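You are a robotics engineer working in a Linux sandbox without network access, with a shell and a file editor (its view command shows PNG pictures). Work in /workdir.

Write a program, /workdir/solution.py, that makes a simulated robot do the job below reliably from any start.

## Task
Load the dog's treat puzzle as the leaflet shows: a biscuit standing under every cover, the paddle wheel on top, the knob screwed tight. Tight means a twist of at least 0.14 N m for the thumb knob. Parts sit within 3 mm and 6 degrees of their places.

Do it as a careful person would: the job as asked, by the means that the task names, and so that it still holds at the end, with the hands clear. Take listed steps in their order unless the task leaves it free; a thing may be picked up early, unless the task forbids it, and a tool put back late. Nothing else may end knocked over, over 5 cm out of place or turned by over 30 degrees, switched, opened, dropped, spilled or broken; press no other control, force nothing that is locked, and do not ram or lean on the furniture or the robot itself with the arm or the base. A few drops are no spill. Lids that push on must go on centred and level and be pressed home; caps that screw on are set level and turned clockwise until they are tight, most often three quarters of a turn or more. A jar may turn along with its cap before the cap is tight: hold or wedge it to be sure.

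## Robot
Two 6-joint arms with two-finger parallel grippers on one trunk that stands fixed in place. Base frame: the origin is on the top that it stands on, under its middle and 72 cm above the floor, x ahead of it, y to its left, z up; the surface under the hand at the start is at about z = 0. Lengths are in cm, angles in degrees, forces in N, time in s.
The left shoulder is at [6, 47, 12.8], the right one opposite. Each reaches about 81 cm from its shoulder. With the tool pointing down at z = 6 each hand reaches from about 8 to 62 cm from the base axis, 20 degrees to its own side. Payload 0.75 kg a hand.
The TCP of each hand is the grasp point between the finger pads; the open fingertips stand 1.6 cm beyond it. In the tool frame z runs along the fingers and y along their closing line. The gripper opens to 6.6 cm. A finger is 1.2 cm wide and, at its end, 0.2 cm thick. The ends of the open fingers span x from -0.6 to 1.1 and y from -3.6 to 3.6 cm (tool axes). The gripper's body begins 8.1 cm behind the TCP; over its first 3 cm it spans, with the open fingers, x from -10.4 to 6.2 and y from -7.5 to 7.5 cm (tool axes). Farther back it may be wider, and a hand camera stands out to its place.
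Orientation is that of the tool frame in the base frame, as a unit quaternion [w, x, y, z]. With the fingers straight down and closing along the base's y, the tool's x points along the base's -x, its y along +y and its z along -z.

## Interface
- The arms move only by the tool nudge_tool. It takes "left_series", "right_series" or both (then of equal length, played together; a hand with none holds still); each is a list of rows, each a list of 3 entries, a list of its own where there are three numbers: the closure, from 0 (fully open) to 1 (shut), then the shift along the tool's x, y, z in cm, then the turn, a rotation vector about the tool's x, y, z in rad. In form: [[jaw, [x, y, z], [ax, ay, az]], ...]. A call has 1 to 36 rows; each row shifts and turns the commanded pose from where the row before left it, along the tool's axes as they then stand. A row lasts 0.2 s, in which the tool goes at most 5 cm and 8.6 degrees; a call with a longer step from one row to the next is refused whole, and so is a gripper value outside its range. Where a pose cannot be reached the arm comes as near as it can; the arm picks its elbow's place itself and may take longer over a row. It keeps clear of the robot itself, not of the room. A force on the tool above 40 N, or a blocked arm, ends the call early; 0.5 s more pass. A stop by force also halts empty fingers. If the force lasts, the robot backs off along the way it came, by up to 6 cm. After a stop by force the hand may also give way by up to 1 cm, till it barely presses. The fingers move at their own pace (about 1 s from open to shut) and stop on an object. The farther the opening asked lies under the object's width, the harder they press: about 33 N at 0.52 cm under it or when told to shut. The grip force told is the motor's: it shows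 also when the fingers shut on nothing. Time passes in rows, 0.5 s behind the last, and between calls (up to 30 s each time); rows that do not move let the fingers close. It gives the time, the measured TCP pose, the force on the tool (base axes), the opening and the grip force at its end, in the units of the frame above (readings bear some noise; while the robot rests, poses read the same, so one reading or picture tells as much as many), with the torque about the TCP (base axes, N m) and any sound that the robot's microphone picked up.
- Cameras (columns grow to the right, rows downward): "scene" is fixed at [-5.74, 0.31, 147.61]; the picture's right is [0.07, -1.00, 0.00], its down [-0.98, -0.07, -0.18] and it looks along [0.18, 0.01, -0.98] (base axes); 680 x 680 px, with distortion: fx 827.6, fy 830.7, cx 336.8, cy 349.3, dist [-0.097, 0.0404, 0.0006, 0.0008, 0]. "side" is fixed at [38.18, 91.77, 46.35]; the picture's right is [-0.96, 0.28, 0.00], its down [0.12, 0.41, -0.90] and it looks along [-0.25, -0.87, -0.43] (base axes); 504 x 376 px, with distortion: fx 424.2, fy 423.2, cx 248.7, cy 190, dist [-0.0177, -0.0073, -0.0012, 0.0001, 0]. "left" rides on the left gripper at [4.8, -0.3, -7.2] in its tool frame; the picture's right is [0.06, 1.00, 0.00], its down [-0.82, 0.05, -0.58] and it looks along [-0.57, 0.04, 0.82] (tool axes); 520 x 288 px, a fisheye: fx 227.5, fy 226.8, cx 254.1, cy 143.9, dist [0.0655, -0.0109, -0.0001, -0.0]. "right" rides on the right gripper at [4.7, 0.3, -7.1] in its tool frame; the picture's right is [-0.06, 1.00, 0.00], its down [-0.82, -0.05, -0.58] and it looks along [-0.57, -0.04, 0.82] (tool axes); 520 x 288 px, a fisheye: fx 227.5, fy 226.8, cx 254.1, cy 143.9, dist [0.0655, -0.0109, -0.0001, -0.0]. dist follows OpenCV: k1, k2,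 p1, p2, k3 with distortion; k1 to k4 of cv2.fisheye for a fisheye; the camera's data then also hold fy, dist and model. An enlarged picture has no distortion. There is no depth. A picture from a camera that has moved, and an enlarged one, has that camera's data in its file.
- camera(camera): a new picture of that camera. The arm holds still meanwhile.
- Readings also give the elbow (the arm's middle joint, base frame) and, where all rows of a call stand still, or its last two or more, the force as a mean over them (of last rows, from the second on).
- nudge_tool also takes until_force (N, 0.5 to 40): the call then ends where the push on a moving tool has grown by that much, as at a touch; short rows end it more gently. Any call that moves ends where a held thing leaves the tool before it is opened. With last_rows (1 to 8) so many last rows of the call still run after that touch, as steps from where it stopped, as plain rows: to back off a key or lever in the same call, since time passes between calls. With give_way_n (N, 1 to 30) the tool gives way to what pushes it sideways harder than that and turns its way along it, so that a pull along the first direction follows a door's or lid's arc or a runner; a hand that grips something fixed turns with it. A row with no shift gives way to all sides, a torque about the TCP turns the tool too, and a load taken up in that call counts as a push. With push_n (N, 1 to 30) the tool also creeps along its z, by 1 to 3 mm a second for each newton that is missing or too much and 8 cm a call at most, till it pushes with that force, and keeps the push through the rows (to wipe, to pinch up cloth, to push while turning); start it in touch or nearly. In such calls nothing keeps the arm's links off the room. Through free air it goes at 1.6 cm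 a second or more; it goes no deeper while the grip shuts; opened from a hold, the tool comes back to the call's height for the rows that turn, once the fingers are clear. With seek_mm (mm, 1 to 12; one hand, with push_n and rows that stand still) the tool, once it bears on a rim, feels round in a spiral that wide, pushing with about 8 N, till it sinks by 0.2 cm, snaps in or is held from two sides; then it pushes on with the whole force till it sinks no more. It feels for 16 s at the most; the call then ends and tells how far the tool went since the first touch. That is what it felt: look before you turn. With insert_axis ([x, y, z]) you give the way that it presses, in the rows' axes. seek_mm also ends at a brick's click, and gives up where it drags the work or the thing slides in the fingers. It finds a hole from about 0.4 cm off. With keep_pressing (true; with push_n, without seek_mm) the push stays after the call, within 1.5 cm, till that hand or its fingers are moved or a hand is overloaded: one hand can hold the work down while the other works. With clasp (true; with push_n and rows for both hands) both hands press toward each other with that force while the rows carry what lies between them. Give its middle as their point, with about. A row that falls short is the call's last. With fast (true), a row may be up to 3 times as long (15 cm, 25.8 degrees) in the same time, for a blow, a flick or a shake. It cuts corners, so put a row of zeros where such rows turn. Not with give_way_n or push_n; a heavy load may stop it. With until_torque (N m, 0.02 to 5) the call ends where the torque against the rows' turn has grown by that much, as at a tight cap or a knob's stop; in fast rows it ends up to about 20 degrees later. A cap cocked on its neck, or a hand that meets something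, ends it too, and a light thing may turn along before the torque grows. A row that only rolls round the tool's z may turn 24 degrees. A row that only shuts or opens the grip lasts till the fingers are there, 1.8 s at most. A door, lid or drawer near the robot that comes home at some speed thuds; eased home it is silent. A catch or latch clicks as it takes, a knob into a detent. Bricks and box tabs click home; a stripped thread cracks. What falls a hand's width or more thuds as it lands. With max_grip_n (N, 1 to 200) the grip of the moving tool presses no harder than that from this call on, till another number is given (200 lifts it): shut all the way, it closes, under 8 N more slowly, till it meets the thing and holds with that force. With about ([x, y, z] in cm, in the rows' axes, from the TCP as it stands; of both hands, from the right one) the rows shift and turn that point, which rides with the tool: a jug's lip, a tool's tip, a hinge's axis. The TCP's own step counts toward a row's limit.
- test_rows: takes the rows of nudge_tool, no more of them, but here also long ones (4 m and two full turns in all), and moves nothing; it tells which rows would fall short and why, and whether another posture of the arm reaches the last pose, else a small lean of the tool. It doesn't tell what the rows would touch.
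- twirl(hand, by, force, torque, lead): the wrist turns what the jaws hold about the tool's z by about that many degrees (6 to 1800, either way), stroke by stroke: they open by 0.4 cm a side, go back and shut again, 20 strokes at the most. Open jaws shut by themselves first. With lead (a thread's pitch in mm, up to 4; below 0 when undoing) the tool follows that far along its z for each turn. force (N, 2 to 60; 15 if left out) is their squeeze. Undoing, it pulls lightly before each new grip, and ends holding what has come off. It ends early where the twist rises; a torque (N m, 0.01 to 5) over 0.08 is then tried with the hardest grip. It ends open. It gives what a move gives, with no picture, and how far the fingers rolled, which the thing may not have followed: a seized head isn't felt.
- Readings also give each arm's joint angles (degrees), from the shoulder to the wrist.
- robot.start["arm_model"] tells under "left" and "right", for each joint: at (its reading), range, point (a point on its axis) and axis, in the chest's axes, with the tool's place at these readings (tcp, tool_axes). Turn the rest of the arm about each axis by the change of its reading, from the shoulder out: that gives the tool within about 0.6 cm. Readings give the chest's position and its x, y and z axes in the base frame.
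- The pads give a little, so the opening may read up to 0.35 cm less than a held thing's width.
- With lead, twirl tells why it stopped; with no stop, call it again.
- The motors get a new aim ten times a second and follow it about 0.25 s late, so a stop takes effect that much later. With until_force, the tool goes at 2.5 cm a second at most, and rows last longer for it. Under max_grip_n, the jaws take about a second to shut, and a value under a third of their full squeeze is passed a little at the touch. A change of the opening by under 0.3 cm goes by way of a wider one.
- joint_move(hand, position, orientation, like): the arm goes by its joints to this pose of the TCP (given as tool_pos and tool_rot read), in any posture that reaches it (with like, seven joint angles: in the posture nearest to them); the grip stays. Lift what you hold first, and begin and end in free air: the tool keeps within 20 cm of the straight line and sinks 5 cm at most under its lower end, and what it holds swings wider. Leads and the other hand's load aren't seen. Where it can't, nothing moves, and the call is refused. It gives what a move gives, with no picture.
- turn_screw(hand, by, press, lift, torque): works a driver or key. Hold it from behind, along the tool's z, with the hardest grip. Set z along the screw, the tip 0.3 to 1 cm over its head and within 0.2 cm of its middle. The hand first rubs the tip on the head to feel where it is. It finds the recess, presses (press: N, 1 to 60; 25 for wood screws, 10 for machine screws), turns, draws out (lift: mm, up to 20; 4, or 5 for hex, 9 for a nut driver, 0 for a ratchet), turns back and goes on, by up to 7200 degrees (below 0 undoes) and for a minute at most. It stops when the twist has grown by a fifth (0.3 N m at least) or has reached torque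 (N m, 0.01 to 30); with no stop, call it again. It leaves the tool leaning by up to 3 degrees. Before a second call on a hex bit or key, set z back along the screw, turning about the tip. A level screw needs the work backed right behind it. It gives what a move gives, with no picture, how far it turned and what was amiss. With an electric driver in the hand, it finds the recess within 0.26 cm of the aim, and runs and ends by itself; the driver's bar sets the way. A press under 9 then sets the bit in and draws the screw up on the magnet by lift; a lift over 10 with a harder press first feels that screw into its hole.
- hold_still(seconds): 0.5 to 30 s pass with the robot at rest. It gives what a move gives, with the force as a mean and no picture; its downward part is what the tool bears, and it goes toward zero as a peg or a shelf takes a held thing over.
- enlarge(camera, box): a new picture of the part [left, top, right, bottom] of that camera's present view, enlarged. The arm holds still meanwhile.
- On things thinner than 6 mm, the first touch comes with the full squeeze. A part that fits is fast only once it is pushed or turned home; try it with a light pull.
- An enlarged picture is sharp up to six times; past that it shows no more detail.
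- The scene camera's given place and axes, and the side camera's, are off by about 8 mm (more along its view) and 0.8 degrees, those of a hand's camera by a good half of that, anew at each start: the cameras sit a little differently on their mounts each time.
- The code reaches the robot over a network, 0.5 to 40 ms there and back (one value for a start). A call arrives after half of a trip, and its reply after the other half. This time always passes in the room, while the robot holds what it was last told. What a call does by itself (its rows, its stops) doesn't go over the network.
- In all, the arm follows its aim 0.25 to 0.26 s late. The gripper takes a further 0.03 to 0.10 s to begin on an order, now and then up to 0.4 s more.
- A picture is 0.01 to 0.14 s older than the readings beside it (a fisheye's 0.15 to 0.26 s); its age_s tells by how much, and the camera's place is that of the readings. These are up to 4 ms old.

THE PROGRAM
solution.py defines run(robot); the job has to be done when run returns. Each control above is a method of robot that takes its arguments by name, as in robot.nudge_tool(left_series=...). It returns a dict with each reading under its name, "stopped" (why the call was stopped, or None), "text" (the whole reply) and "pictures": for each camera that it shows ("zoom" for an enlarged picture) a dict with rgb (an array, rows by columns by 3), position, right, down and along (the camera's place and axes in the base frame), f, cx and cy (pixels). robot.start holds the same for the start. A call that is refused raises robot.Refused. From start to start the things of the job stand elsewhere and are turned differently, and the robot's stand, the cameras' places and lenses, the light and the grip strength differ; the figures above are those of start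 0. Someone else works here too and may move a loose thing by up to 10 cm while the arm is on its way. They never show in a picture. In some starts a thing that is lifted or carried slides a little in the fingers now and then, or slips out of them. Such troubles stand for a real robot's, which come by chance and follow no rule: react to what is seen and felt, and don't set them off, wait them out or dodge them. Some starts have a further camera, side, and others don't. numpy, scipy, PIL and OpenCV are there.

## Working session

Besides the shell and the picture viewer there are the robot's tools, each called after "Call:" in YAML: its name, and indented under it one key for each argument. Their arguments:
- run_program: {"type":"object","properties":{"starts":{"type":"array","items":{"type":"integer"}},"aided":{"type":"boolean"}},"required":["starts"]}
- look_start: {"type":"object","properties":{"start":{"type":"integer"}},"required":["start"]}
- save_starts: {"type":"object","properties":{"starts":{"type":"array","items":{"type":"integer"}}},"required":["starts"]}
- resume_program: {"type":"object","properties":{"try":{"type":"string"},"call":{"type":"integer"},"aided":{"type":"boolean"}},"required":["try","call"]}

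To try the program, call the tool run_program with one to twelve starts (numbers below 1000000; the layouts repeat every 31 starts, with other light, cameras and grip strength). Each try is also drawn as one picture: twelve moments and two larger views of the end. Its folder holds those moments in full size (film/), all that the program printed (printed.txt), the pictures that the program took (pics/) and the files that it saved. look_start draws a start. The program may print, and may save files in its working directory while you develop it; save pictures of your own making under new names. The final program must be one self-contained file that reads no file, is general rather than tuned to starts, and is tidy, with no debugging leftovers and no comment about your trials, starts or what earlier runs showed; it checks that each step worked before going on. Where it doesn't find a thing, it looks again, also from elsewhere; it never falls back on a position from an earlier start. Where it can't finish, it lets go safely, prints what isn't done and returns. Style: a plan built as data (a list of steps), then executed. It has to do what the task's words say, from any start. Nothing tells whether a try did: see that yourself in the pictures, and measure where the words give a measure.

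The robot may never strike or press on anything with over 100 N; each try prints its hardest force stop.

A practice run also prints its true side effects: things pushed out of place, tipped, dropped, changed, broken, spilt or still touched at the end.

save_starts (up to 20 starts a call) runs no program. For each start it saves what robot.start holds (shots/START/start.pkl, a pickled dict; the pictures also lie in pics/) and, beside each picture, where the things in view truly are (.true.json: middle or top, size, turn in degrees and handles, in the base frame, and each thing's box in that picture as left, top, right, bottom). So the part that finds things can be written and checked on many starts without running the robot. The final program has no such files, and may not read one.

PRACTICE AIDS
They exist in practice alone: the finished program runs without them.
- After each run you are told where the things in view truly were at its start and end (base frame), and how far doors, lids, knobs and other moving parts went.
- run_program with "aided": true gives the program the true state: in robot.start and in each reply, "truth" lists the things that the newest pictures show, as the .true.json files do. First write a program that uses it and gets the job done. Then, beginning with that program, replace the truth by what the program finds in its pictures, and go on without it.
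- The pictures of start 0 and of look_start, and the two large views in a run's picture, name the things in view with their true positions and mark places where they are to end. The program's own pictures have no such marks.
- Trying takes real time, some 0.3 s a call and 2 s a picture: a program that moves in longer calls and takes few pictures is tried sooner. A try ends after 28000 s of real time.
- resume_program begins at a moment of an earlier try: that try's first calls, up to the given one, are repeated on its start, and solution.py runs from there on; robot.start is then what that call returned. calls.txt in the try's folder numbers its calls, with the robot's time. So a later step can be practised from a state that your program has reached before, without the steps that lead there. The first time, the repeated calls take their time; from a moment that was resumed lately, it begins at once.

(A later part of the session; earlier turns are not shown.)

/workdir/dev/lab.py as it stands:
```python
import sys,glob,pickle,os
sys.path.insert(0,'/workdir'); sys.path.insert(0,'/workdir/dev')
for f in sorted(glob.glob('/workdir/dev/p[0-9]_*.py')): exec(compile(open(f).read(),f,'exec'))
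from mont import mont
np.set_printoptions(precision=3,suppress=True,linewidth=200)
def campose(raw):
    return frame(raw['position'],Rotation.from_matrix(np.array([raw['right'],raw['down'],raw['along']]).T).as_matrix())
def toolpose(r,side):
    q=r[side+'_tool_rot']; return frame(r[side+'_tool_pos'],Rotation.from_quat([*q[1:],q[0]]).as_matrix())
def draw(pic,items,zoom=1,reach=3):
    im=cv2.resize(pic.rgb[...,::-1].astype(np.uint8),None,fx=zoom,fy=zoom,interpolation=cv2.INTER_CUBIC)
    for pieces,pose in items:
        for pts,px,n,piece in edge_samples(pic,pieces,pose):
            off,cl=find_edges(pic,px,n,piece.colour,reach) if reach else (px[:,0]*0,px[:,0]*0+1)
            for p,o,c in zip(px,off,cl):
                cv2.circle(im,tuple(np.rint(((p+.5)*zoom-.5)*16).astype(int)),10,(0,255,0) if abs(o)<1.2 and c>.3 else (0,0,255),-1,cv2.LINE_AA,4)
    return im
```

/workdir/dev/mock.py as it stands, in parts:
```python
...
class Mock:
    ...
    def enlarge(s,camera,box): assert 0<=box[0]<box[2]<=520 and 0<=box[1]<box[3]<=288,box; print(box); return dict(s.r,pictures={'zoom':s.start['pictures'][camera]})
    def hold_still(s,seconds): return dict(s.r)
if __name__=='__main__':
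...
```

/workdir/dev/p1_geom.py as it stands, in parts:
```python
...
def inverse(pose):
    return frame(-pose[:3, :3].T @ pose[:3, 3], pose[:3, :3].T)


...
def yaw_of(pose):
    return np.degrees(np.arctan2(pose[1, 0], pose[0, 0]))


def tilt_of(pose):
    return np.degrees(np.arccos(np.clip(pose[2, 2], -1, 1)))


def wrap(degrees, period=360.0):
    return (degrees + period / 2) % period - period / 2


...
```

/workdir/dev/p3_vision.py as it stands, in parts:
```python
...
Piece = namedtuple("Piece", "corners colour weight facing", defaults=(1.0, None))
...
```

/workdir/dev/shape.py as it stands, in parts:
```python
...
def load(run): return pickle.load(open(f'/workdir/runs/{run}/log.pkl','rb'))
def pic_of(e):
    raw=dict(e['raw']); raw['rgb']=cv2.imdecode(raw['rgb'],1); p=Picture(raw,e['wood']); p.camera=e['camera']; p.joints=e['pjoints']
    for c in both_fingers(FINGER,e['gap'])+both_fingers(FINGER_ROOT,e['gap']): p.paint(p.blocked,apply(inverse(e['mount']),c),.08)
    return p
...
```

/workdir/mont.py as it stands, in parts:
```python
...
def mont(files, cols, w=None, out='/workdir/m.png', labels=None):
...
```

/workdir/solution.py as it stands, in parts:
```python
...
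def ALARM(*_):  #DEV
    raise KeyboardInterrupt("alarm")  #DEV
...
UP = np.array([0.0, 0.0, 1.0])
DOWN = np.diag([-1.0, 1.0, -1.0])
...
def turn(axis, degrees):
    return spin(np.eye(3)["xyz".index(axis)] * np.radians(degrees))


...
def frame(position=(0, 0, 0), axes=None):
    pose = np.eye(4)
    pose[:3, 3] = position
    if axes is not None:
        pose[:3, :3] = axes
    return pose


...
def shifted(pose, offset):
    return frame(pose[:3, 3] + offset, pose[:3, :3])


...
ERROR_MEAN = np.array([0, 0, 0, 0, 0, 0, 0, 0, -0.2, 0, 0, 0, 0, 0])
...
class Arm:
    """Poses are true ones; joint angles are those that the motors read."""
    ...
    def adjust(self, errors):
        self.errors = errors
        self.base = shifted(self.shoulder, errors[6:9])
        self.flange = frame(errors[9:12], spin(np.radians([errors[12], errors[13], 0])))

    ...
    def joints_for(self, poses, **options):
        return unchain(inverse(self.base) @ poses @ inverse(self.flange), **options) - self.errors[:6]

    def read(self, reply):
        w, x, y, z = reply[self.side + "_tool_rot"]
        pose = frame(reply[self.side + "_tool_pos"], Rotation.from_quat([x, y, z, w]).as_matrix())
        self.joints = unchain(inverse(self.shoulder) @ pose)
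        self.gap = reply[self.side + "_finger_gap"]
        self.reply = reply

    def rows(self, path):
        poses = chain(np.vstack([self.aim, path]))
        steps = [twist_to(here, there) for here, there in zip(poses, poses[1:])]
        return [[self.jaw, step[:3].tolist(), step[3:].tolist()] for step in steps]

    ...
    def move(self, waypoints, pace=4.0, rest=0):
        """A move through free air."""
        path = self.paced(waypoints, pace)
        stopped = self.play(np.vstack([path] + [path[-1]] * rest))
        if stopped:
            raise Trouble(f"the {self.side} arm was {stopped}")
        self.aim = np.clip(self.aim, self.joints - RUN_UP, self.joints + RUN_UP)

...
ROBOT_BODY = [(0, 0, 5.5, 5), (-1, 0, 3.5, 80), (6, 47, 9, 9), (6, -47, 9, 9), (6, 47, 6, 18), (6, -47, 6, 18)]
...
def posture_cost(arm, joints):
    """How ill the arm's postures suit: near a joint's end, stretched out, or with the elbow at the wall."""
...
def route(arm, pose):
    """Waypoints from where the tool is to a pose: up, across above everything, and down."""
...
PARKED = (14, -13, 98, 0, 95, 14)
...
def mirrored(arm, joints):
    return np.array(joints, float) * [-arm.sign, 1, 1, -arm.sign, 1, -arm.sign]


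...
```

```bash
cd /workdir && cat > dev/tl.py <<'E'
"""timeline: tl.py run [from to] ; pictures: tl.py run show i j k ..."""
from shape import *
def line(i,e,L,verbose=False):
    t=e['tag']
    if t=='choose': return f"{i} CHOOSE {e['name']} {e['side_']} cost {e['cost']:.1f} tilt {np.degrees(np.arctan2(e['grip'][0,2],-e['grip'][2,2])):.0f} at {e['pose'][:3,3].round(1)} lean {tilt_of(e['pose']):.0f} -> {e['target'][:2,3].round(1)} relay {e['relay']}"
    if t=='trouble': return f"{i} TROUBLE {e['text']}"
    if t=='inserted': return f"{i} inserted {e['name']} seen-target {(e['seen']-e['target'])[:3,3].round(2)} tilt {tilt_of(e['seen']):.1f} tool-goal {(e['tool']-e['goal'])[:3,3].round(2)} grip {e['grip'][:3,3].round(2)} t {e['reply']['t']:.0f}"
    if t=='calibrated': return f"{i} calibrated {e['board'][:2,3].round(2)} {yaw_of(e['board']):.1f} misfit max {e['misfits'].max():.1f} n {len(e['misfits'])}"
    if t=='note': return f"{i} note "+' '.join(f'{k}={np.round(v,2) if isinstance(v,(float,np.ndarray)) else v}' for k,v in e.items() if k not in('tag','reply','tool','joints'))
    if not verbose: return
    if t=='fit':
        p,seen,share,_=e['fit']; g=e['guess']
        return f"{i}   fit {e['pieces'][0][1]} pics {e['pictures']} seen {seen} share {share:.2f} pos {p[:3,3].round(2)} moved {(p-g)[:3,3].round(2)} dyaw {wrap(yaw_of(p)-yaw_of(g)):.1f} tilt {tilt_of(p):.1f}"
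    if t=='look': return f"{i}   look {e['side']} tool {e['tool'][:3,3].round(2)} gap {e['gap']}"
    if t=='settle': return f"{i}   settle {e['miss'].round(2)}"
    if t=='play' and verbose>1: r=e['reply']; s=e['side']; return f"{i}   play {s} tool {e['tool'][:3,3].round(2)} q {e['joints'].round(1)} lag {(e['aim']-e['joints']).round(1)} F {r[s+'_contact_force']} gap {e['gap']} {r['stopped'] or ''} {e['options'] or ''} t {r['t']:.0f}"
    if t=='found': return f"{i}   found {e['name']} {e['fit'][0][:3,3].round(2)} share {e['fit'][2]:.2f}"
def overlay(L,i,size=330,fits=True):
    e=L[i]; p=pic_of(e); items=[]
    for f in L[i:i+8]:
        if fits and f['tag']=='fit' and i in f['pictures']: items.append(([Piece(*q) for q in f['pieces']],inverse(p.camera)@f['fit'][0]))
    im=draw(p,items,1 if p.fisheye is None else 2,3 if p.fisheye is None else 2)
    return cv2.resize(im,None,fx=size/im.shape[0],fy=size/im.shape[0],interpolation=cv2.INTER_AREA)
if __name__=='__main__':
    L=load(sys.argv[1])
    if len(sys.argv)>2 and sys.argv[2] in('show','raw'):
        size=int(sys.argv[3]); cols=int(sys.argv[4]); idx=list(map(int,sys.argv[5:]))
        mont([overlay(L,i,size,sys.argv[2]=='show') for i in idx],cols,labels=idx)
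    else:
        a,b,v=(int(sys.argv[2]),int(sys.argv[3]),int(sys.argv[4]) if len(sys.argv)>4 else 1) if len(sys.argv)>2 else (0,len(L),0)
        for i in range(a,min(b,len(L))):
            s=line(i,L[i],L,v)
            if s: print(s)
E
export OMP_NUM_THREADS=1 OPENBLAS_NUM_THREADS=1; cd dev; for r in 0 1 3; do echo == $r; python3 tl.py 009_start$r; done
```

```text
== 0
81 calibrated [29.95  2.33] 3.4 misfit max 0.8 n 12
137 CHOOSE biscuit left cost 0.0 tilt 0 at [20.2 22.9  0.5] lean 0 -> [21.6  1.8] relay False
163 inserted biscuit seen-target [ 0.07 -0.22 -0.13] tilt 2.0 tool-goal [ 0.06 -0.09  0.07] grip [0.12 0.03 2.91] t 93
166 CHOOSE biscuit left cost 0.0 tilt 0 at [ 9.2 20.9  0.1] lean 0 -> [38.3  2.9] relay False
188 inserted biscuit seen-target [ 0.21 -0.22 -0.2 ] tilt 3.7 tool-goal [0.02 0.   0.08] grip [-0.09  0.02  3.06] t 116
191 CHOOSE biscuit left cost 0.0 tilt 0 at [ 8.  27.9 -0.1] lean 0 -> [25.3  9.4] relay False
211 inserted biscuit seen-target [ 0.11 -0.14 -0.15] tilt 2.3 tool-goal [-0.    0.04  0.13] grip [-0.11  0.02  2.88] t 137
214 CHOOSE biscuit right cost 0.0 tilt -8 at [10.6  9.8 -0. ] lean 0 -> [34.5 -4.7] relay False
237 inserted biscuit seen-target [ 0.12  0.16 -0.06] tilt 1.7 tool-goal [-0.02 -0.02  0.07] grip [ 0.53 -0.02  2.88] t 163
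240 CHOOSE biscuit left cost 0.1 tilt -8 at [40.4 39.3 -0.2] lean 0 -> [26.2 -5.3] relay False
267 inserted biscuit seen-target [ 0.11 -0.34 -0.15] tilt 3.4 tool-goal [0.02 0.03 0.22] grip [0.2  0.03 2.99] t 191
270 CHOOSE biscuit left cost 12.0 tilt -45 at [23.3 37.3  0.5] lean 90 -> [33.7  9.9] relay False
279 TROUBLE the fingers met something beside the biscuit
360 CHOOSE biscuit left cost 8.2 tilt 40 at [23.4 37.3  0.6] lean 90 -> [33.7  9.8] relay False
371 TROUBLE the fingers met something beside the biscuit
451 CHOOSE biscuit left cost 6.7 tilt 40 at [23.4 37.4  0.7] lean 90 -> [33.7  9.8] relay False
460 TROUBLE the fingers met something beside the biscuit
542 CHOOSE biscuit left cost 7.8 tilt 40 at [23.4 37.3  0.7] lean 90 -> [33.7  9.8] relay False
549 TROUBLE the fingers met something beside the biscuit
630 CHOOSE biscuit left cost 4.9 tilt 40 at [23.4 37.3  0.8] lean 90 -> [33.7  9.8] relay False
643 TROUBLE the fingers met something beside the biscuit
725 CHOOSE biscuit left cost 6.4 tilt 40 at [23.3 37.3  0.7] lean 90 -> [33.7  9.8] relay False
738 TROUBLE the fingers met something beside the biscuit
== 1
81 calibrated [33.42 -3.14] 91.7 misfit max 0.9 n 12
120 CHOOSE biscuit right cost 0.0 tilt 0 at [14.9 -6.6 -0.1] lean 0 -> [ 33.7 -11.5] relay False
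144 inserted biscuit seen-target [ 0.1   0.18 -0.06] tilt 2.4 tool-goal [-0.02  0.05  0.12] grip [0.04 0.01 2.89] t 90
147 CHOOSE biscuit left cost 0.0 tilt 0 at [28.9 38.2  0.1] lean 0 -> [33.1  5.2] relay False
172 inserted biscuit seen-target [ 0.16 -0.25 -0.  ] tilt 3.4 tool-goal [-0.01  0.02  0.13] grip [0.22 0.04 2.99] t 116
175 CHOOSE biscuit left cost 0.0 tilt 0 at [19.7 15.5  0.6] lean 0 -> [26.   1.1] relay False
179 TROUBLE the biscuit is no longer where it was
254 CHOOSE biscuit right cost 0.0 tilt 0 at [11.3  0.6 -0.2] lean 0 -> [40.8 -7.1] relay False
278 inserted biscuit seen-target [ 0.1   0.29 -0.28] tilt 5.0 tool-goal [-0.07 -0.03  0.07] grip [-0.3   0.01  3.01] t 209
281 CHOOSE biscuit left cost 0.0 tilt 0 at [ 1.6 12.   0. ] lean 0 -> [25.9  0.8] relay False
306 inserted biscuit seen-target [ 0.09 -0.16 -0.03] tilt 1.7 tool-goal [0.03 0.06 0.11] grip [0.27 0.04 2.77] t 237
309 CHOOSE biscuit left cost 0.0 tilt -8 at [27.1 14.6  0.6] lean 0 -> [26.4 -7.4] relay False
329 inserted biscuit seen-target [ 0.18 -0.36 -0.17] tilt 2.4 tool-goal [0.07 0.01 0.1 ] grip [0.47 0.04 3.01] t 257
332 CHOOSE biscuit left cost 0.0 tilt -8 at [37.4 37.1 -0.1] lean 0 -> [40.7  1.4] relay False
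354 inserted biscuit seen-target [ 0.15 -0.23 -0.09] tilt 1.7 tool-goal [0.02 0.03 0.12] grip [0.47 0.03 3.16] t 281
357 CHOOSE hexagonal cover right cost 0.0 tilt 0 at [ 22.3 -45.3  -0. ] lean 0 -> [26.4 -7.4] relay False
373 TROUBLE the hexagonal cover is not seen in the hand
== 3
81 calibrated [33.53 -4.3 ] 87.7 misfit max 0.5 n 12
135 CHOOSE biscuit left cost 0.0 tilt 8 at [17.2 36.2 -0.1] lean 0 -> [26.4  0.2] relay False
161 inserted biscuit seen-target [ 0.03  0.02 -0.01] tilt 2.5 tool-goal [-0.06  0.05  0.09] grip [-0.18  0.02  2.94] t 93
164 CHOOSE biscuit right cost 0.0 tilt -8 at [11.6 10.4 -0.2] lean 0 -> [40.6 -8.7] relay False
195 inserted biscuit seen-target [ 0.32  0.27 -0.01] tilt 2.9 tool-goal [0.02 0.09 0.21] grip [ 0.14 -0.02  2.71] t 127
198 CHOOSE biscuit left cost 0.1 tilt -8 at [25.3 34.5 -0.4] lean 0 -> [26.1 -8.2] relay False
221 inserted biscuit seen-target [ 0.21 -0.3  -0.23] tilt 3.9 tool-goal [0.06 0.03 0.14] grip [0.12 0.03 3.1 ] t 152
224 CHOOSE biscuit left cost 0.1 tilt -8 at [32.9 35.1 -0.3] lean 0 -> [40.9 -0.4] relay False
248 inserted biscuit seen-target [ 0.31 -0.24 -0.18] tilt 3.8 tool-goal [ 0.02 -0.02  0.17] grip [0.21 0.02 3.19] t 177
251 CHOOSE biscuit right cost 0.1 tilt -8 at [16.6 11.4 -0.1] lean 0 -> [ 33.1 -12.7] relay False
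274 inserted biscuit seen-target [0.29 0.28 0.01] tilt 2.2 tool-goal [0.03 0.01 0.27] grip [ 0.22 -0.01  2.85] t 203
277 CHOOSE biscuit left cost 1.0 tilt 16 at [45.6 37.1 -0. ] lean 0 -> [33.8  4. ] relay False
304 inserted biscuit seen-target [-0.07  0.09  0.1 ] tilt 0.7 tool-goal [0.   0.03 0.07] grip [-0.25  0.03  2.84] t 238
307 CHOOSE square cover right cost 0.1 tilt 0 at [ 24.8 -44.2  -0.1] lean 0 -> [40.6 -8.7] relay False
336 inserted square cover seen-target [0.01 0.05 0.1 ] tilt 0.6 tool-goal [-0.09 -0.03  0.1 ] grip [ 0.53 -0.02  2.67] t 268
339 CHOOSE round cover right cost 0.1 tilt -8 at [ 26.4 -26.3   0. ] lean 0 -> [33.8  4.1] relay False
361 inserted round cover seen-target [-0.03  0.02  0.09] tilt 1.4 tool-goal [-0.07  0.04  0.11] grip [ 0.69 -0.02  2.59] t 290
364 CHOOSE hexagonal cover right cost 0.2 tilt -8 at [ 17.8 -22.3  -0. ] lean 0 -> [41.  -0.4] relay False
379 TROUBLE the hexagonal cover is not seen in the hand
```

```bash
cd /workdir/dev; export OMP_NUM_THREADS=1 OPENBLAS_NUM_THREADS=1; python3 tl.py 009_start3 307 390 2
```

```text
307 CHOOSE square cover right cost 0.1 tilt 0 at [ 24.8 -44.2  -0.1] lean 0 -> [40.6 -8.7] relay False
308   play left tool [34.22 39.71 25.7 ] q [-13.2 -12.8  98.2  -1.3  95.  -13.3] lag [-0.8 -0.2 -0.2  1.3  0.  -0.7] F [6.4, -2.9, 4.5] gap 3.61   t 243
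309   play right tool [ 25.52 -43.7    7.37] q [  9.1 -22.2 143.2   1.   60.2 -27.6] lag [-0.2 -0.3  0.8 -0.5 -0.  -0.2] F [0.7, -0.3, 3.4] gap 6.6   t 246
310   look right tool [ 25.52 -43.7    7.37] gap 6.6
311   fit orange pics [310] seen 138 share 0.55 pos [ 24.87 -44.1   -0.05] moved [0.08 0.11 0.02] dyaw 1.4 tilt 0.2
312   play right tool [ 25.23 -43.58   6.03] q [  9.4 -20.9 145.3   1.2  56.8 -29.2] lag [ 0.3  0.1  0.5 -0.5  0.3  0.6] F [0.2, -0.9, 2.8] gap 5.41   t 247
313   settle [ 0.06  0.29 -0.12]
314   play right tool [ 25.15 -43.69   6.15] q [ 10.  -20.9 145.    0.1  57.6 -27.7] lag [-0.4  0.1  0.5 -0.2  0.1 -0.2] F [1.5, -1.0, 3.7] gap 5.41   t 249
315   settle [-0.03  0.16  0.  ]
316   play right tool [ 25.19 -43.92   6.16] q [  8.9 -21.  145.    0.6  57.6 -29.4] lag [ 0.5  0.1  0.5 -0.6  0.1  1. ] F [0.7, -2.3, 4.5] gap 5.41   t 251
317   settle [ 0.   -0.07  0.01]
318   play right tool [ 25.09 -43.72   2.86] q [  9.6 -15.6 148.5   0.6  48.8 -28.8] lag [-0.2  0.3  0.5 -0.6 -0.2  0.4] F [1.4, -1.5, 4.2] gap 5.41   t 253
319   play right tool [ 25.05 -43.65   2.73] q [  9.8 -15.2 148.5   0.5  48.6 -28.2] lag [-0.5 -0.   0.5 -0.5 -0.  -0.1] F [2.5, -1.3, 4.9] gap 3.9  {'max_grip_n': 15} t 255
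320   play right tool [40.91 -8.23  8.84] q [ 47.8  36.9  61.4   0.1  82.9 -40. ] lag [ 0.1 -0.3  1.   0.3 -0.4 -0.4] F [1.7, 1.0, 2.1] gap 3.9   t 259
321   look right tool [40.91 -8.23  8.84] gap 3.9
322   look right tool [40.91 -8.23  8.84] gap 3.9
323   fit orange pics [321] seen 173 share 0.79 pos [41.07 -8.67  6.11] moved [ 0.02 -0.11  0.1 ] dyaw -0.2 tilt 0.6
324   fit teal pics [321, 322] seen 466 share 0.95 pos [33.5  -4.32  0.02] moved [ 0.02 -0.11  0.02] dyaw 0.0 tilt 0.3
325   play right tool [40.77 -8.35  8.15] q [ 48.1  37.3  62.2  -0.7  82.5 -39.9] lag [ 0.1 -0.5  1.5  0.4 -0.7  0.1] F [1.3, 0.3, 2.9] gap 3.9   t 261
326   settle [ 0.23 -0.1  -0.01]
327   play right tool [40.63 -8.37  8.03] q [ 47.8  36.7  63.4   0.4  81.4 -40.4] lag [ 0.3 -0.5  1.2  0.1 -0.4  0.2] F [-1.3, -3.1, 1.2] gap 3.9   t 263
328   settle [ 0.05 -0.08 -0.14]
329   play right tool [40.57 -8.37  8.17] q [ 47.9  36.5  63.4   0.2  81.6 -40.5] lag [ 0.3 -0.3  1.2  0.2 -0.5  0.3] F [-1.5, -1.5, 1.9] gap 3.9   t 264
330   settle [ 0.   -0.08  0.  ]
331   play right tool [40.51 -8.33  8.19] q [ 48.1  36.4  63.5  -0.   81.4 -40.1] lag [ 0.2 -0.2  0.9  0.4 -0.4  0. ] F [-0.5, -2.3, 2.2] gap 3.9   t 266
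332   settle [-0.04 -0.05  0.03]
333   play right tool [40.48 -8.31  4.86] q [ 48.1  38.2  66.8   0.1  76.6 -40.2] lag [ 0.2 -0.3  1.2  0.3 -0.8  0.1] F [0.8, 1.0, 2.8] gap 3.9   t 268
334   look right tool [40.48 -8.31  4.86] gap 3.9
335   fit orange pics [334] seen 137 share 0.60 pos [40.6  -8.76  2.17] moved [-0.01 -0.01  0.02] dyaw 0.1 tilt 0.6
336 inserted square cover seen-target [0.01 0.05 0.1 ] tilt 0.6 tool-goal [-0.09 -0.03  0.1 ] grip [ 0.53 -0.02  2.67] t 268
337   play right tool [40.47 -8.31  4.75] q [ 48.1  38.3  66.9   0.1  76.4 -40.2] lag [ 0.2 -0.3  1.1  0.3 -0.6  0.1] F [-1.5, -3.2, 2.6] gap 5.69   t 270
338   play right tool [40.13 -8.67  5.97] q [ 48.1  38.2  64.7   0.   80.9 -40.1] lag [ 0.1 -1.8  0.2  0.3 -0.4 -0. ] F [1.1, 0.5, -5.3] gap 5.69   t 271
339 CHOOSE round cover right cost 0.1 tilt -8 at [ 26.4 -26.3   0. ] lean 0 -> [33.8  4.1] relay False
340   play right tool [ 26.74 -25.7    7.69] q [ 42.8  -7.6 129.4   5.5  52.4 -36. ] lag [-0.4  0.1  0.8  0.5 -0.3 -0.3] F [-0.1, 1.5, 2.5] gap 6.58   t 274
341   look right tool [ 26.74 -25.7    7.69] gap 6.58
342   fit blue pics [341] seen 206 share 0.88 pos [ 26.39 -26.37   0.08] moved [-0.01 -0.07  0.08] dyaw 0.0 tilt 0.3
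343   play right tool [ 26.45 -26.29   6.42] q [ 42.   -7.  131.7   6.3  49.8 -37.1] lag [ 0.4  0.2  0.8  0.4 -0.4  0. ] F [1.4, -1.0, 4.4] gap 5.38   t 276
344   settle [-0.01 -0.15  0.09]
345   play right tool [ 26.48 -26.15   6.34] q [ 42.2  -6.7 131.5   6.3  49.8 -36.8] lag [ 0.3  0.2  0.8  0.5 -0.3 -0.3] F [0.2, -0.5, 3.5] gap 5.38   t 277
346   settle [ 0.02 -0.01  0.02]
347   play right tool [ 26.46 -26.11   2.96] q [ 42.1  -2.  134.4   7.4  42.3 -38. ] lag [ 0.4  0.2  0.8  0.3 -0.2 -0.2] F [0.4, 0.0, 3.5] gap 5.38   t 279
348   play right tool [ 26.28 -26.15   2.73] q [ 42.4  -1.7 134.5   7.2  42.2 -37.9] lag [ 0.1 -0.2  0.6  0.4 -0.2 -0.3] F [0.9, -0.8, 3.2] gap 4.03  {'max_grip_n': 15} t 281
349   play right tool [34.21  4.39  8.  ] q [61.6 48.7 41.8 -2.1 84.1 17.9] lag [ 0.  -1.7  2.4  0.2 -1.3  0.7] F [6.0, 9.5, 1.9] gap 4.03   t 284
350   look right tool [34.21  4.39  8.  ] gap 4.03
351   look right tool [34.21  4.39  8.  ] gap 4.03
352   fit blue pics [350] seen 173 share 0.95 pos [34.09  4.14  5.32] moved [-0.06 -0.09 -0.02] dyaw 0.0 tilt 2.5
353   fit teal pics [350, 351] seen 398 share 0.95 pos [33.51 -4.3   0.  ] moved [0.02 0.02 0.  ] dyaw -0.0 tilt 0.1
354   play right tool [33.89  4.27  7.79] q [62.  45.4 48.6 -2.7 78.5 19.1] lag [ 0.2 -0.4  1.3  0.5 -0.7  0.2] F [1.1, 0.4, 3.3] gap 4.03   t 286
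355   settle [-0.1   0.03 -0.29]
356   play right tool [33.97  4.25  7.94] q [62.  45.1 48.8 -2.8 78.3 19.2] lag [ 0.1 -0.6  1.5  0.7 -0.9  0.2] F [1.6, 1.5, 2.3] gap 4.03   t 288
357   settle [-0.01  0.02 -0.14]
358   play right tool [33.91  4.26  4.79] q [62.  46.2 52.9 -2.7 73.3 19.3] lag [ 0.1 -0.6  1.6  0.6 -1.1  0.4] F [-1.5, -1.5, 3.8] gap 4.03   t 290
359   look right tool [33.91  4.26  4.79] gap 4.03
360   fit blue pics [359] seen 140 share 0.73 pos [33.83  4.1   2.1 ] moved [-0.02 -0.02  0.  ] dyaw -0.0 tilt 1.4
361 inserted round cover seen-target [-0.03  0.02  0.09] tilt 1.4 tool-goal [-0.07  0.04  0.11] grip [ 0.69 -0.02  2.59] t 290
362   play right tool [33.9   4.24  4.79] q [62.  46.2 52.8 -2.7 73.4 19.3] lag [ 0.1 -0.6  1.7  0.5 -1.2  0.4] F [-2.8, -4.3, -1.0] gap 5.72   t 292
363   play right tool [33.72  3.95  6.26] q [62.  46.2 49.9 -2.7 77.9 19.3] lag [ 0.1 -1.6  0.7  0.6 -0.8  0.1] F [-2.7, -4.1, -3.4] gap 5.72   t 293
364 CHOOSE hexagonal cover right cost 0.2 tilt -8 at [ 17.8 -22.3  -0. ] lean 0 -> [41.  -0.4] relay False
365   play right tool [ 17.91 -22.03   7.61] q [ 59.1  -7.9 129.8   9.1  57.8 -86.7] lag [ 0.1  0.4  0.5  0.6 -0.2 -0.1] F [0.1, 1.7, 3.9] gap 6.6   t 298
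366   look right tool [ 17.91 -22.03   7.61] gap 6.6
367   fit yellow pics [366] seen 244 share 1.00 pos [ 17.8  -22.39   0.05] moved [-0.   -0.06  0.08] dyaw -0.3 tilt 0.3
368   play right tool [ 17.7  -22.5    6.36] q [ 58.5  -7.3 132.1  10.1  55.1 -87.3] lag [ 0.5  0.3  0.7  0.7 -0.3 -0.2] F [0.2, -0.2, 3.7] gap 5.41   t 300
369   settle [ 0.09 -0.26  0.07]
370   play right tool [ 17.73 -22.24   6.31] q [ 58.6  -6.5 131.4  10.4  55.4 -87.8] lag [ 0.8  0.2  0.8  0.5 -0.3  0.2] F [0.4, 0.6, 4.1] gap 5.41   t 301
371   settle [ 0.11 -0.    0.01]
372   play right tool [ 17.6  -22.21   3.04] q [ 58.8  -2.1 134.2  11.5  48.4 -89.5] lag [ 0.5  0.3  0.9  0.6 -0.7  0.2] F [1.2, 0.7, 3.7] gap 5.41   t 303
373   play right tool [ 17.49 -22.36   2.82] q [ 58.8  -1.8 134.4  11.5  48.4 -89.3] lag [ 0.5  0.1  0.6  0.5 -0.6  0. ] F [0.7, -2.1, 0.5] gap 3.9  {'max_grip_n': 15} t 305
374   play right tool [41.05  0.13  8.75] q [52.7 48.6 40.6  1.2 84.8 -6.3] lag [-0.3 -1.3  2.7  0.2 -1.8  0.4] F [1.5, 2.4, 2.6] gap 3.9   t 309
375   look right tool [41.05  0.13  8.75] gap 3.9
376   look right tool [41.05  0.13  8.75] gap 3.9
377   fit yellow pics [375] seen 17 share 0.09 pos [40.95 -0.17  5.99] moved [-0.05 -0.08  0.04] dyaw 0.0 tilt 0.4
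378   fit yellow pics [375] seen 26 share 0.14 pos [40.82 -0.45  6.16] moved [-0.17 -0.36  0.21] dyaw -0.1 tilt 8.2
379 TROUBLE the hexagonal cover is not seen in the hand
380   play right tool [ 18.87 -17.05   4.99] q [ 64.3   0.4 126.3   4.8  47.1 -28.9] lag [ 0.4 -0.2  0.7  0.3  0.  -0. ] F [0.9, 0.6, 3.8] gap 3.9   t 313
381   look right tool [ 18.87 -17.05   4.99] gap 3.9
382   fit yellow pics [381] seen 32 share 0.16 pos [ 18.97 -17.47   2.32] moved [-0.05 -0.23  0.13] dyaw 0.0 tilt 0.7
383   fit yellow pics [381] seen 37 share 0.19 pos [ 19.02 -17.7    2.45] moved [ 0.01 -0.46  0.26] dyaw -0.1 tilt 9.5
```

```bash
cd /workdir/dev; export OMP_NUM_THREADS=1 OPENBLAS_NUM_THREADS=1; python3 tl.py 009_start3 show 330 4 310 321 334 341 350 359 366 375 381 155 160 303; python3 tl.py 009_start3 135 164 1
```

```text
135 CHOOSE biscuit left cost 0.0 tilt 8 at [17.2 36.2 -0.1] lean 0 -> [26.4  0.2] relay False
137   look left tool [17.69 35.56  6.35] gap 6.6
138   fit tan pics [137] seen 184 share 0.91 pos [17.14 36.23  0.19] moved [-0.06  0.06  0.32] dyaw 0.0 tilt 0.0
140   settle [ 0.15 -0.45  0.32]
142   settle [ 0.01 -0.05  0.07]
146   look left tool [26.97 -0.44  7.41] gap 1.82
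147   look left tool [26.97 -0.44  7.41] gap 1.82
148   fit tan pics [146] seen 121 share 0.95 pos [26.81 -0.03  4.56] moved [ 0.06 -0.08 -0.27] dyaw -0.0 tilt 0.3
149   fit teal pics [146, 147] seen 640 share 0.96 pos [33.5  -4.26  0.04] moved [-0.03  0.04  0.04] dyaw -0.0 tilt 0.2
151   settle [ 0.18  0.12 -0.19]
153   settle [0.08 0.03 0.  ]
155   settle [-0.06 -0.02 -0.06]
157   settle [ 0.01 -0.06 -0.04]
159   look left tool [26.51 -0.03  4.99] gap 1.82
160   fit tan pics [159] seen 98 share 0.74 pos [26.44  0.25  2.04] moved [ 0.08 -0.14 -0.09] dyaw 0.0 tilt 2.5
161 inserted biscuit seen-target [ 0.03  0.02 -0.01] tilt 2.5 tool-goal [-0.06  0.05  0.09] grip [-0.18  0.02  2.94] t 93Traceback (most recent call last):
  File "/workdir/dev/tl.py", line 28, in <module>
    mont([overlay(L,i,size,sys.argv[2]=='show') for i in idx],cols,labels=idx)
          ~~~~~~~^^^^^^^^^^^^^^^^^^^^^^^^^^^^^^
  File "/workdir/dev/tl.py", line 19, in overlay
    e=L[i]; p=pic_of(e); items=[]
              ~~~~~~^^^
  File "/workdir/dev/shape.py", line 44, in pic_of
    raw=dict(e['raw']); raw['rgb']=cv2.imdecode(raw['rgb'],1); p=Picture(raw,e['wood']); p.camera=e['camera']; p.joints=e['pjoints']
             ~^^^^^^^
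KeyError: 'raw'
```

```bash
cd /workdir/dev; export OMP_NUM_THREADS=1 OPENBLAS_NUM_THREADS=1; python3 tl.py 009_start3 show 330 4 310 321 334 341 350 359 366 375 381 137 146 159
```

```text
(no output)
```

View /workdir/m.png

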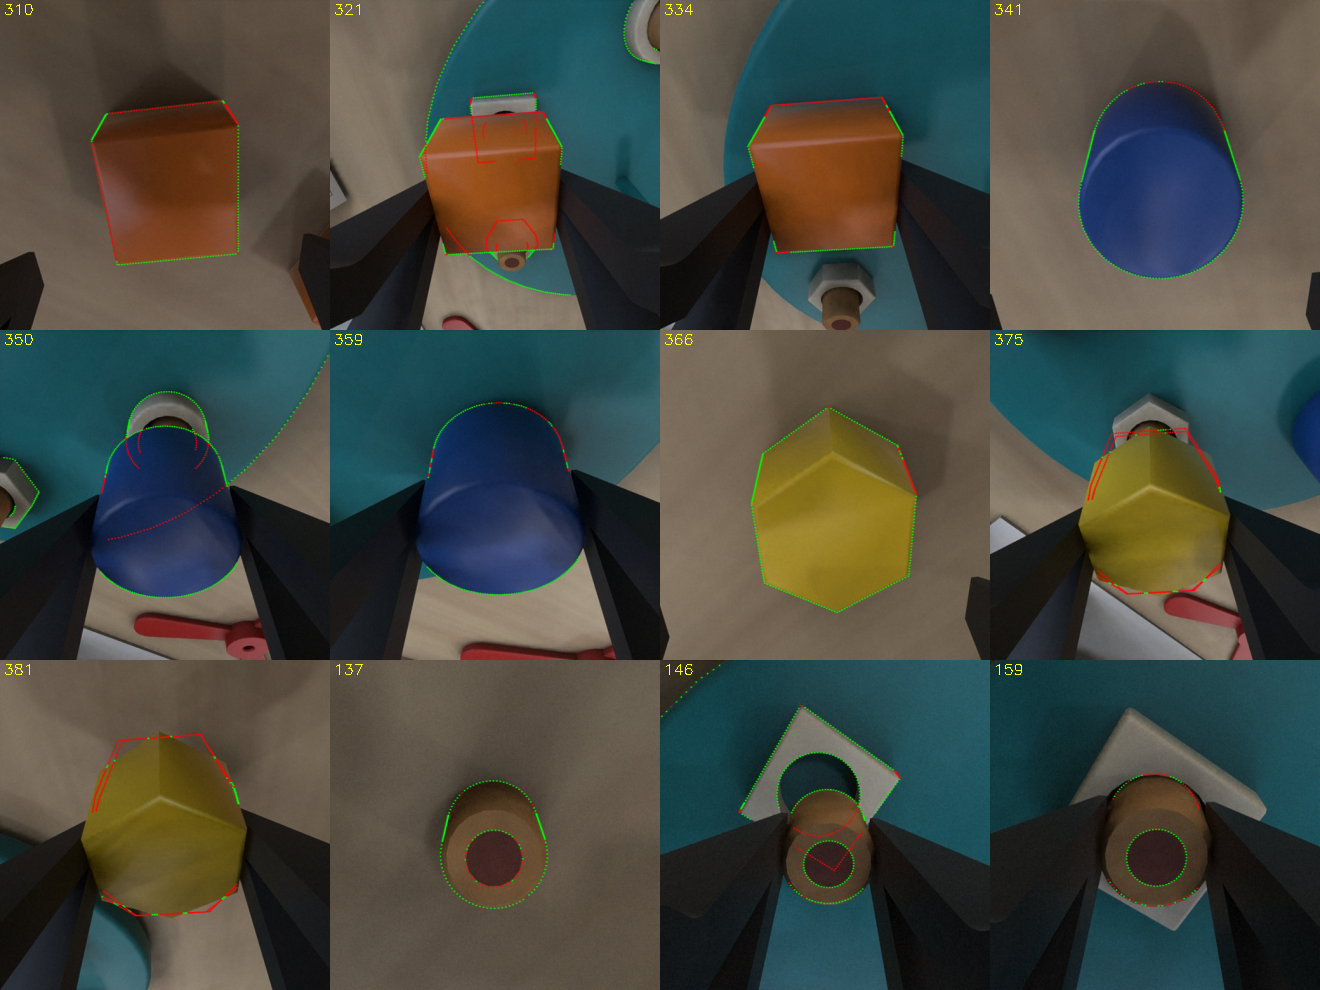

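```bash
cd /workdir/dev; export OMP_NUM_THREADS=1 OPENBLAS_NUM_THREADS=1; python3 tl.py 009_start0 270 283 2;  python3 tl.py 009_start0 630 645 2; python3 tl.py 009_start1 175 181 2; python3 tl.py 009_start0 show 330 4 272 362 632 168
```

```text
270 CHOOSE biscuit left cost 12.0 tilt -45 at [23.3 37.3  0.5] lean 90 -> [33.7  9.9] relay False
271   play left tool [23.68 39.92  4.75] q [ 21.   -6.6 151.3 -45.1  67.8 -34.9] lag [-0.  -0.1  0.1  0.9 -0.3 -0.8] F [1.7, 2.9, 4.9] gap 6.59   t 201
272   look left tool [23.68 39.92  4.75] gap 6.59
273   fit tan pics [272] seen 168 share 0.98 pos [23.35 37.38  1.02] moved [0.02 0.03 0.5 ] dyaw -144.8 tilt 90.1
274   play left tool [23.62 39.96  4.29] q [ 20.3  -5.3 150.9 -44.4  67.2 -33. ] lag [ 0.8  0.4  1.1  0.6 -0.7 -0.7] F [3.5, -0.3, 0.5] gap 4.21   t 203
275   settle [ 0.06 -0.15  0.2 ]
276   play left tool [23.63 40.15  4.31] q [ 20.7  -6.  151.2 -44.2  66.9 -34.5] lag [ 0.9  1.3  1.1  0.4 -0.7 -0.3] F [2.5, -0.6, 4.4] gap 3.3   t 205
277   settle [0.09 0.05 0.22]
278   play left tool [23.63 40.15  4.27] q [ 20.7  -5.8 151.1 -44.2  66.9 -34.4] lag [ 0.9  8.5  2.4 -2.9 -6.6  6.7] F [-0.1, 0.0, 5.2] gap 3.3   t 205
279 TROUBLE the fingers met something beside the biscuit
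280   play left tool [34.39 39.56 29.14] q [-14.5 -12.9  91.7   0.2 100.5 -14.4] lag [ 0.5 -0.1  6.3 -0.2 -5.5  0.4] F [-5.9, 1.0, -6.7] gap 6.59   t 209
281   play left tool [28.94 34.55 23.53] q [-27.5  -2.4  94.9  -0.9 114.4 -33.8] lag [ 0.5  0.4  3.1 -1.1 -1.4 -0.2] F [1.8, 0.2, 2.4] gap 6.59   t 211
282   look left tool [28.94 34.55 23.53] gap 6.59
630 CHOOSE biscuit left cost 4.9 tilt 40 at [23.4 37.3  0.8] lean 90 -> [33.7  9.8] relay False
631   play left tool [23.68 39.56  5.44] q [ 21.9  -5.  150.4 -45.7  71.8 146.5] lag [ 0.5  0.5  0.2 -0.2  0.3  0.8] F [1.6, 0.6, 4.2] gap 6.59   t 482
632   look left tool [23.68 39.56  5.44] gap 6.59
633   fit tan pics [632] seen 191 share 0.84 pos [23.48 37.51  0.91] moved [0.08 0.23 0.13] dyaw -10.6 tilt 89.9
634   play left tool [23.55 39.88  4.65] q [ 22.8  -2.7 150.5 -45.5  71.  148.6] lag [ 1.6  3.1  2.  -1.1 -1.1  2.4] F [-0.5, -1.1, 5.5] gap 4.61   t 483
635   settle [-0.09  0.12  0.13]
636   play left tool [23.81 39.91  4.51] q [ 22.9  -2.1 150.3 -46.   70.6 149.3] lag [ 1.5  2.8  2.4 -1.3 -1.   2.2] F [2.5, 0.6, 3.6] gap 3.28   t 485
637   settle [ 0.17  0.15 -0.01]
638   play left tool [23.78 39.82  4.53] q [ 22.5  -2.3 150.4 -46.   70.5 149.3] lag [ 1.8  3.   2.5 -1.4 -1.   2.2] F [2.7, 0.4, 2.5] gap 3.28   t 487
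639   settle [0.14 0.06 0.01]
640   play left tool [23.77 39.85  4.58] q [ 22.9  -2.2 150.4 -46.2  70.7 149.6] lag [ 1.5  2.9  2.6 -1.3 -1.2  1.9] F [2.9, 1.1, 3.0] gap 3.28   t 488
641   settle [0.13 0.09 0.06]
642   play left tool [23.76 39.86  4.54] q [ 22.8  -2.3 150.5 -46.1  70.6 149.5] lag [ 1.6 10.   3.4 -4.  -6.2  8.4] F [1.3, -0.5, 2.1] gap 3.28   t 489
643 TROUBLE the fingers met something beside the biscuit
644   play left tool [34.49 39.04 29.44] q [-16.9 -12.4  90.7   2.4 100.9 -14.6] lag [ 2.9 -0.6  7.3 -2.4 -5.9  0.6] F [-5.4, 2.6, -6.4] gap 6.58   t 494
175 CHOOSE biscuit left cost 0.0 tilt 0 at [19.7 15.5  0.6] lean 0 -> [26.   1.1] relay False
176   play left tool [20.21 15.38  7.  ] q [-66.3   5.6 114.8   1.2  60.4  -6.7] lag [-0.1  0.1  0.1 -1.  -0.3  0.5] F [0.7, -0.7, 3.8] gap 6.6   t 122
177   look left tool [20.21 15.38  7.  ] gap 6.6
178   fit tan pics [177] seen 0 share 0.00 pos [19.71 15.54  0.61] moved [0. 0. 0.] dyaw 0.0 tilt 0.0
179 TROUBLE the biscuit is no longer where it was
180   play left tool [33.94 39.67 25.51] q [-14.6 -12.7  98.8   0.3  94.7 -13.8] lag [ 0.6 -0.3 -0.8 -0.3  0.3 -0.2] F [-0.1, -0.7, -4.0] gap 6.6   t 124
```

View /workdir/m.png

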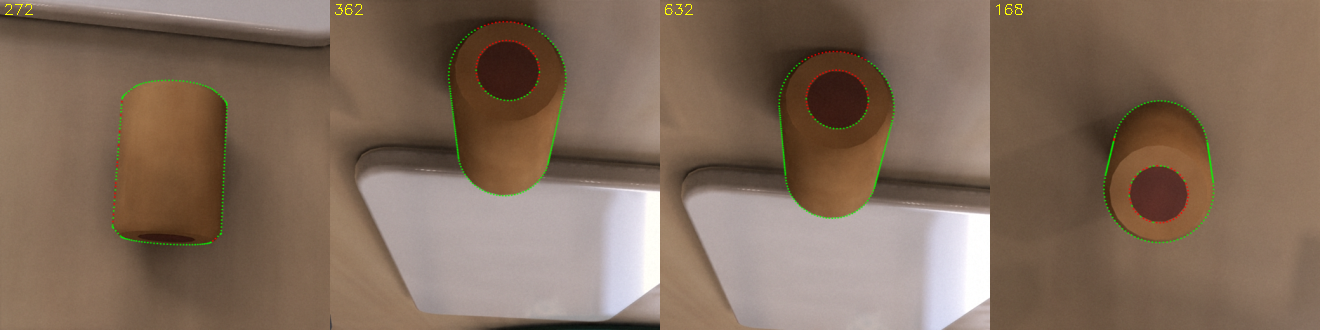

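```bash
cd /workdir/dev; export OMP_NUM_THREADS=1 OPENBLAS_NUM_THREADS=1; python3 - <<'E'
from shape import *
L=load('009_start0')
for i in (271,274,278,642): print(i,L[i]['reply']['text'][:900],'\n',[k for k in L[i]['reply'] if 'left' not in k and 'right' not in k],'\n')
import collections
C=collections.Counter()
for r in (0,1,3):
    for e in load(f'009_start{r}'):
        if e['tag']=='play':
            for k in e['reply']: C[k]+=1
print(C)
E
```

```text
271 t: 200.8
left_tool_pos: [23.35, 39.59, 5.11]
left_tool_rot: [-0.293, -0.626, 0.671, -0.267]
left_contact_force: [1.7, 2.9, 4.9]
left_mean force: [1.58, 1.27, 2.69]
left_moment: [-0.08, 0.17, -0.06]
left_finger_gap: 6.59
left_grip_force: 0.1
left_joint angles: [-21.0, -6.5, 0.0, 151.3, 45.3, 67.8, 34.8]
left_elbow: [8.32, 47.91, 43.29]
right_tool_pos: [34.14, -39.84, 25.92]
right_tool_rot: [-0.002, -0.002, 1.0, 0.006]
right_contact_force: [2.6, -0.2, 0.0]
right_mean force: [2.17, 0.44, 0.39]
right_moment: [-0.04, -0.05, 0.06]
right_finger_gap: 3.61
right_grip_force: 0.1
right_joint angles: [13.8, -12.8, 0.0, 98.0, 0.7, 94.9, 13.6]
right_elbow: [5.2, -47.21, 43.4]
left joints allow a turn about the tool's z of: [0.0, -30.0]
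chest position: [0.01, 0.0, 12.82]
chest axes: [[1.0, 0.0, 0.0], [0.0, 1.0, 0.0], [0.0, 0.0, 1.0]] 
 ['stopped', 'text', 't', 'chest position', 'chest axes', 'truth'] 

274 t: 202.7
left_tool_pos: [23.29, 39.63, 4.65]
left_tool_rot: [-0.292, -0.612, 0.687, -0.262]
left_contact_force: [3.5, -0.3, 0.5]
left_moment: [-0.1, -0.01, -0.07]
left_finger_gap: 4.21
left_grip_force: 0.0
left_joint angles: [-20.2, -5.3, 0.0, 150.8, 44.4, 67.2, 33.1]
left_elbow: [9.01, 48.09, 43.18]
left hand out of reach, approached as far as the arm can: row 5 (row 5: the arm would meet the robot's body; short by 0.5 cm and 1.0 degrees)
right_tool_pos: [34.14, -39.84, 25.92]
right_tool_rot: [-0.002, -0.002, 1.0, 0.006]
right_contact_force: [0.9, 0.8, 0.6]
right_moment: [-0.01, -0.04, 0.08]
right_finger_gap: 3.61
right_grip_force: 0.0
right_joint angles: [13.8, -12.8, 0.0, 98.0, 0.7, 94.9, 13.6]
right_elbow: [5.2, -47.21, 43.4]
left joints allow a turn about the tool's z of: [0.0, -30.0]
chest position: [0.01, 0.0, 12.82]
chest axes: [[1.0, 0.0, 0.0], [0.0, 1.0, 0.0], [0.0, 0.0, 1.0]] 
 ['stopped', 'text', 't', 'chest position', 'chest axes', 'truth'] 

278 t: 205.4
left_tool_pos: [23.3, 39.82, 4.63]
left_tool_rot: [-0.29, -0.623, 0.679, -0.259]
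left_contact_force: [-0.1, 0.0, 5.2]
left_moment: [0.04, 0.24, -0.17]
left_finger_gap: 3.3
left_grip_force: 0.1
left_joint angles: [-20.7, -5.7, 0.0, 151.1, 44.3, 66.9, 34.4]
left_elbow: [8.69, 47.99, 43.2]
left hand out of reach, approached as far as the arm can: row 1 (row 1: the arm would meet the robot's body; short by 0.3 cm and 0.0 degrees)
right_tool_pos: [34.13, -39.84, 25.92]
right_tool_rot: [-0.002, -0.001, 1.0, 0.006]
right_contact_force: [1.3, 0.0, 0.5]
right_moment: [-0.03, -0.05, 0.05]
right_finger_gap: 3.61
right_grip_force: 0.1
right_joint angles: [13.8, -12.8, 0.0, 98.0, 0.7, 94.9, 13.6]
right_elbow: [5.2, -47.21, 43.4]
left joints allow a turn about the tool's z of: [0.0, -30.0]
chest position: [0.01, 0.0, 12.82]
chest axes: [[1.0, 0.0, 0.0], [0.0, 1.0, 0.0], [0.0, 0.0, 1.0]] 
 ['stopped', 'text', 't', 'chest position', 'chest axes', 'truth'] 

642 t: 489.3
left_tool_pos: [23.27, 39.52, 4.99]
left_tool_rot: [0.284, 0.665, 0.609, -0.325]
left_contact_force: [1.3, -0.5, 2.1]
left_moment: [-0.08, 0.08, -0.15]
left_finger_gap: 3.28
left_grip_force: 0.0
left_joint angles: [-22.7, -2.3, 0.0, 150.4, 46.2, 70.5, -149.4]
left_elbow: [10.38, 48.8, 43.01]
left hand out of reach, approached as far as the arm can: row 1 (row 1: the arm would meet the robot's body; short by 0.4 cm and 0.0 degrees)
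right_tool_pos: [34.23, -39.61, 25.46]
right_tool_rot: [-0.005, -0.002, 1.0, 0.001]
right_contact_force: [3.0, 0.5, 0.5]
right_moment: [-0.04, 0.03, 0.06]
right_finger_gap: 6.59
right_grip_force: 0.0
right_joint angles: [14.5, -12.2, 0.0, 98.3, 0.3, 94.6, 14.2]
right_elbow: [5.5, -47.09, 43.39]
left joints allow a turn about the tool's z of: [0.0, -140.0]
chest position: [0.01, 0.0, 12.82]
chest axes: [[1.0, 0.0, 0.0], [0.0, 1.0, 0.0], [0.0, 0.0, 1.0]] 
 ['stopped', 'text', 't', 'chest position', 'chest axes', 'truth'] 

Counter({'stopped': 493, 'text': 493, 't': 493, 'left_tool_pos': 493, 'left_tool_rot': 493, 'left_contact_force': 493, 'left_moment': 493, 'left_finger_gap': 493, 'left_grip_force': 493, 'left_joint angles': 493, 'left_elbow': 493, 'right_tool_pos': 493, 'right_tool_rot': 493, 'right_contact_force': 493, 'right_moment': 493, 'right_finger_gap': 493, 'right_grip_force': 493, 'right_joint angles': 493, 'right_elbow': 493, 'chest position': 493, 'chest axes': 493, 'truth': 493, "left joints allow a turn about the tool's z of": 285, 'left_mean force': 271, 'right_mean force': 271, "right joints allow a turn about the tool's z of": 208, 'left hand out of reach, approached as far as the arm can': 12})
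```

```bash
cd /workdir; cat > dev/x_reach.py <<'E'

def run(robot):
    signal.signal(signal.SIGALRM, ALARM); signal.alarm(1500)
    arms=[Arm(robot,"left"),Arm(robot,"right")]
    for a in arms:
        a.adjust(ERROR_MEAN*0); a.move([mirrored(a,PARKED)],rest=1)
    rng=np.random.default_rng(int(abs(robot.start["left_tool_pos"][0]*100)))
    out=[]
    try:
      for n in range(40000):
        if len(out)>=700: break
        a=arms[len(out)%2]
        mode=rng.integers(3)
        if mode<2: p=np.array([rng.uniform(4,36),a.sign*rng.uniform(22,54),rng.uniform(1.5,4)])
        else: p=np.array([rng.uniform(0,22),a.sign*rng.uniform(-14,20),rng.uniform(1.5,4)])
        if any(np.hypot(p[0]-c[0],p[1]-c[1])<c[2]+2 for c in ROBOT_BODY): continue
        tilt=rng.choice([0,0,8,-8,16,-16,24,-24,32,-32,40,-40,50,-50])
        pose=frame(p,turn("z",rng.uniform(0,360))@turn("y",-tilt)@DOWN)
        q=a.joints_for(pose)
        if not np.isfinite(posture_cost(a,q)) or (mode<2 and q[2]<128): continue
        way=route(a,pose)
        way=np.vstack([way[:-3],np.linspace(way[-3],way[-2],9),a.joints_for(np.array([shifted(pose,d*UP) for d in np.arange(3,-.1,-.5)]))])
        try: r=robot.test_rows(**{a.side+"_series":a.rows(way)})
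        except robot.Refused as e: r={"text":"REFUSED "+str(e)}
        out.append(dict(side=a.side,way=way,pose=pose,tilt=tilt,text=r["text"],keys={k:v for k,v in r.items() if "short" in k or "would" in k}))
    finally:
        pickle.dump(out,open("reach.pkl","wb"))
E
cat dev/p[0-9]_*.py dev/x_reach.py > solution.py; python3 - <<'E'
import re
s=open('/workdir/dev/mock.py').read()
if 'test_rows' not in s:
    s=s.replace("    def hold_still","    def test_rows(s,**kw): assert all(len(v)<=36 for v in kw.values()); return {'text':''}\n    def hold_still")
    open('/workdir/dev/mock.py','w').write(s)
E
export OMP_NUM_THREADS=1 OPENBLAS_NUM_THREADS=1; time timeout 200 python3 dev/mock.py 0
```

```text
Traceback (most recent call last):
  File "/workdir/dev/mock.py", line 31, in <module>
    m=Mock(int(n)); solution.run(m); print('MOCK DONE',n,m.n)
                    ~~~~~~~~~~~~^^^
  File "/workdir/solution.py", line 1227, in run
    way=np.vstack([way[:-3],np.linspace(way[-3],way[-2],9),a.joints_for(np.array([shifted(pose,d*UP) for d in np.arange(3,-.1,-.5)]))])
                                        ~~~^^^^
IndexError: list index out of range

real	0m1.371s
user	0m1.287s
sys	0m0.080s
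```

```bash
cd /workdir; sed -i 's/^        way=route(a,pose)$/        way=route(a,pose)\n        if len(way)<3: continue/' dev/x_reach.py; cat dev/p[0-9]_*.py dev/x_reach.py > solution.py; export OMP_NUM_THREADS=1 OPENBLAS_NUM_THREADS=1; time timeout 200 python3 dev/mock.py 0
```

```text
MOCK DONE 0 2
real	0m6.339s
user	0m6.245s
sys	0m0.092s
```

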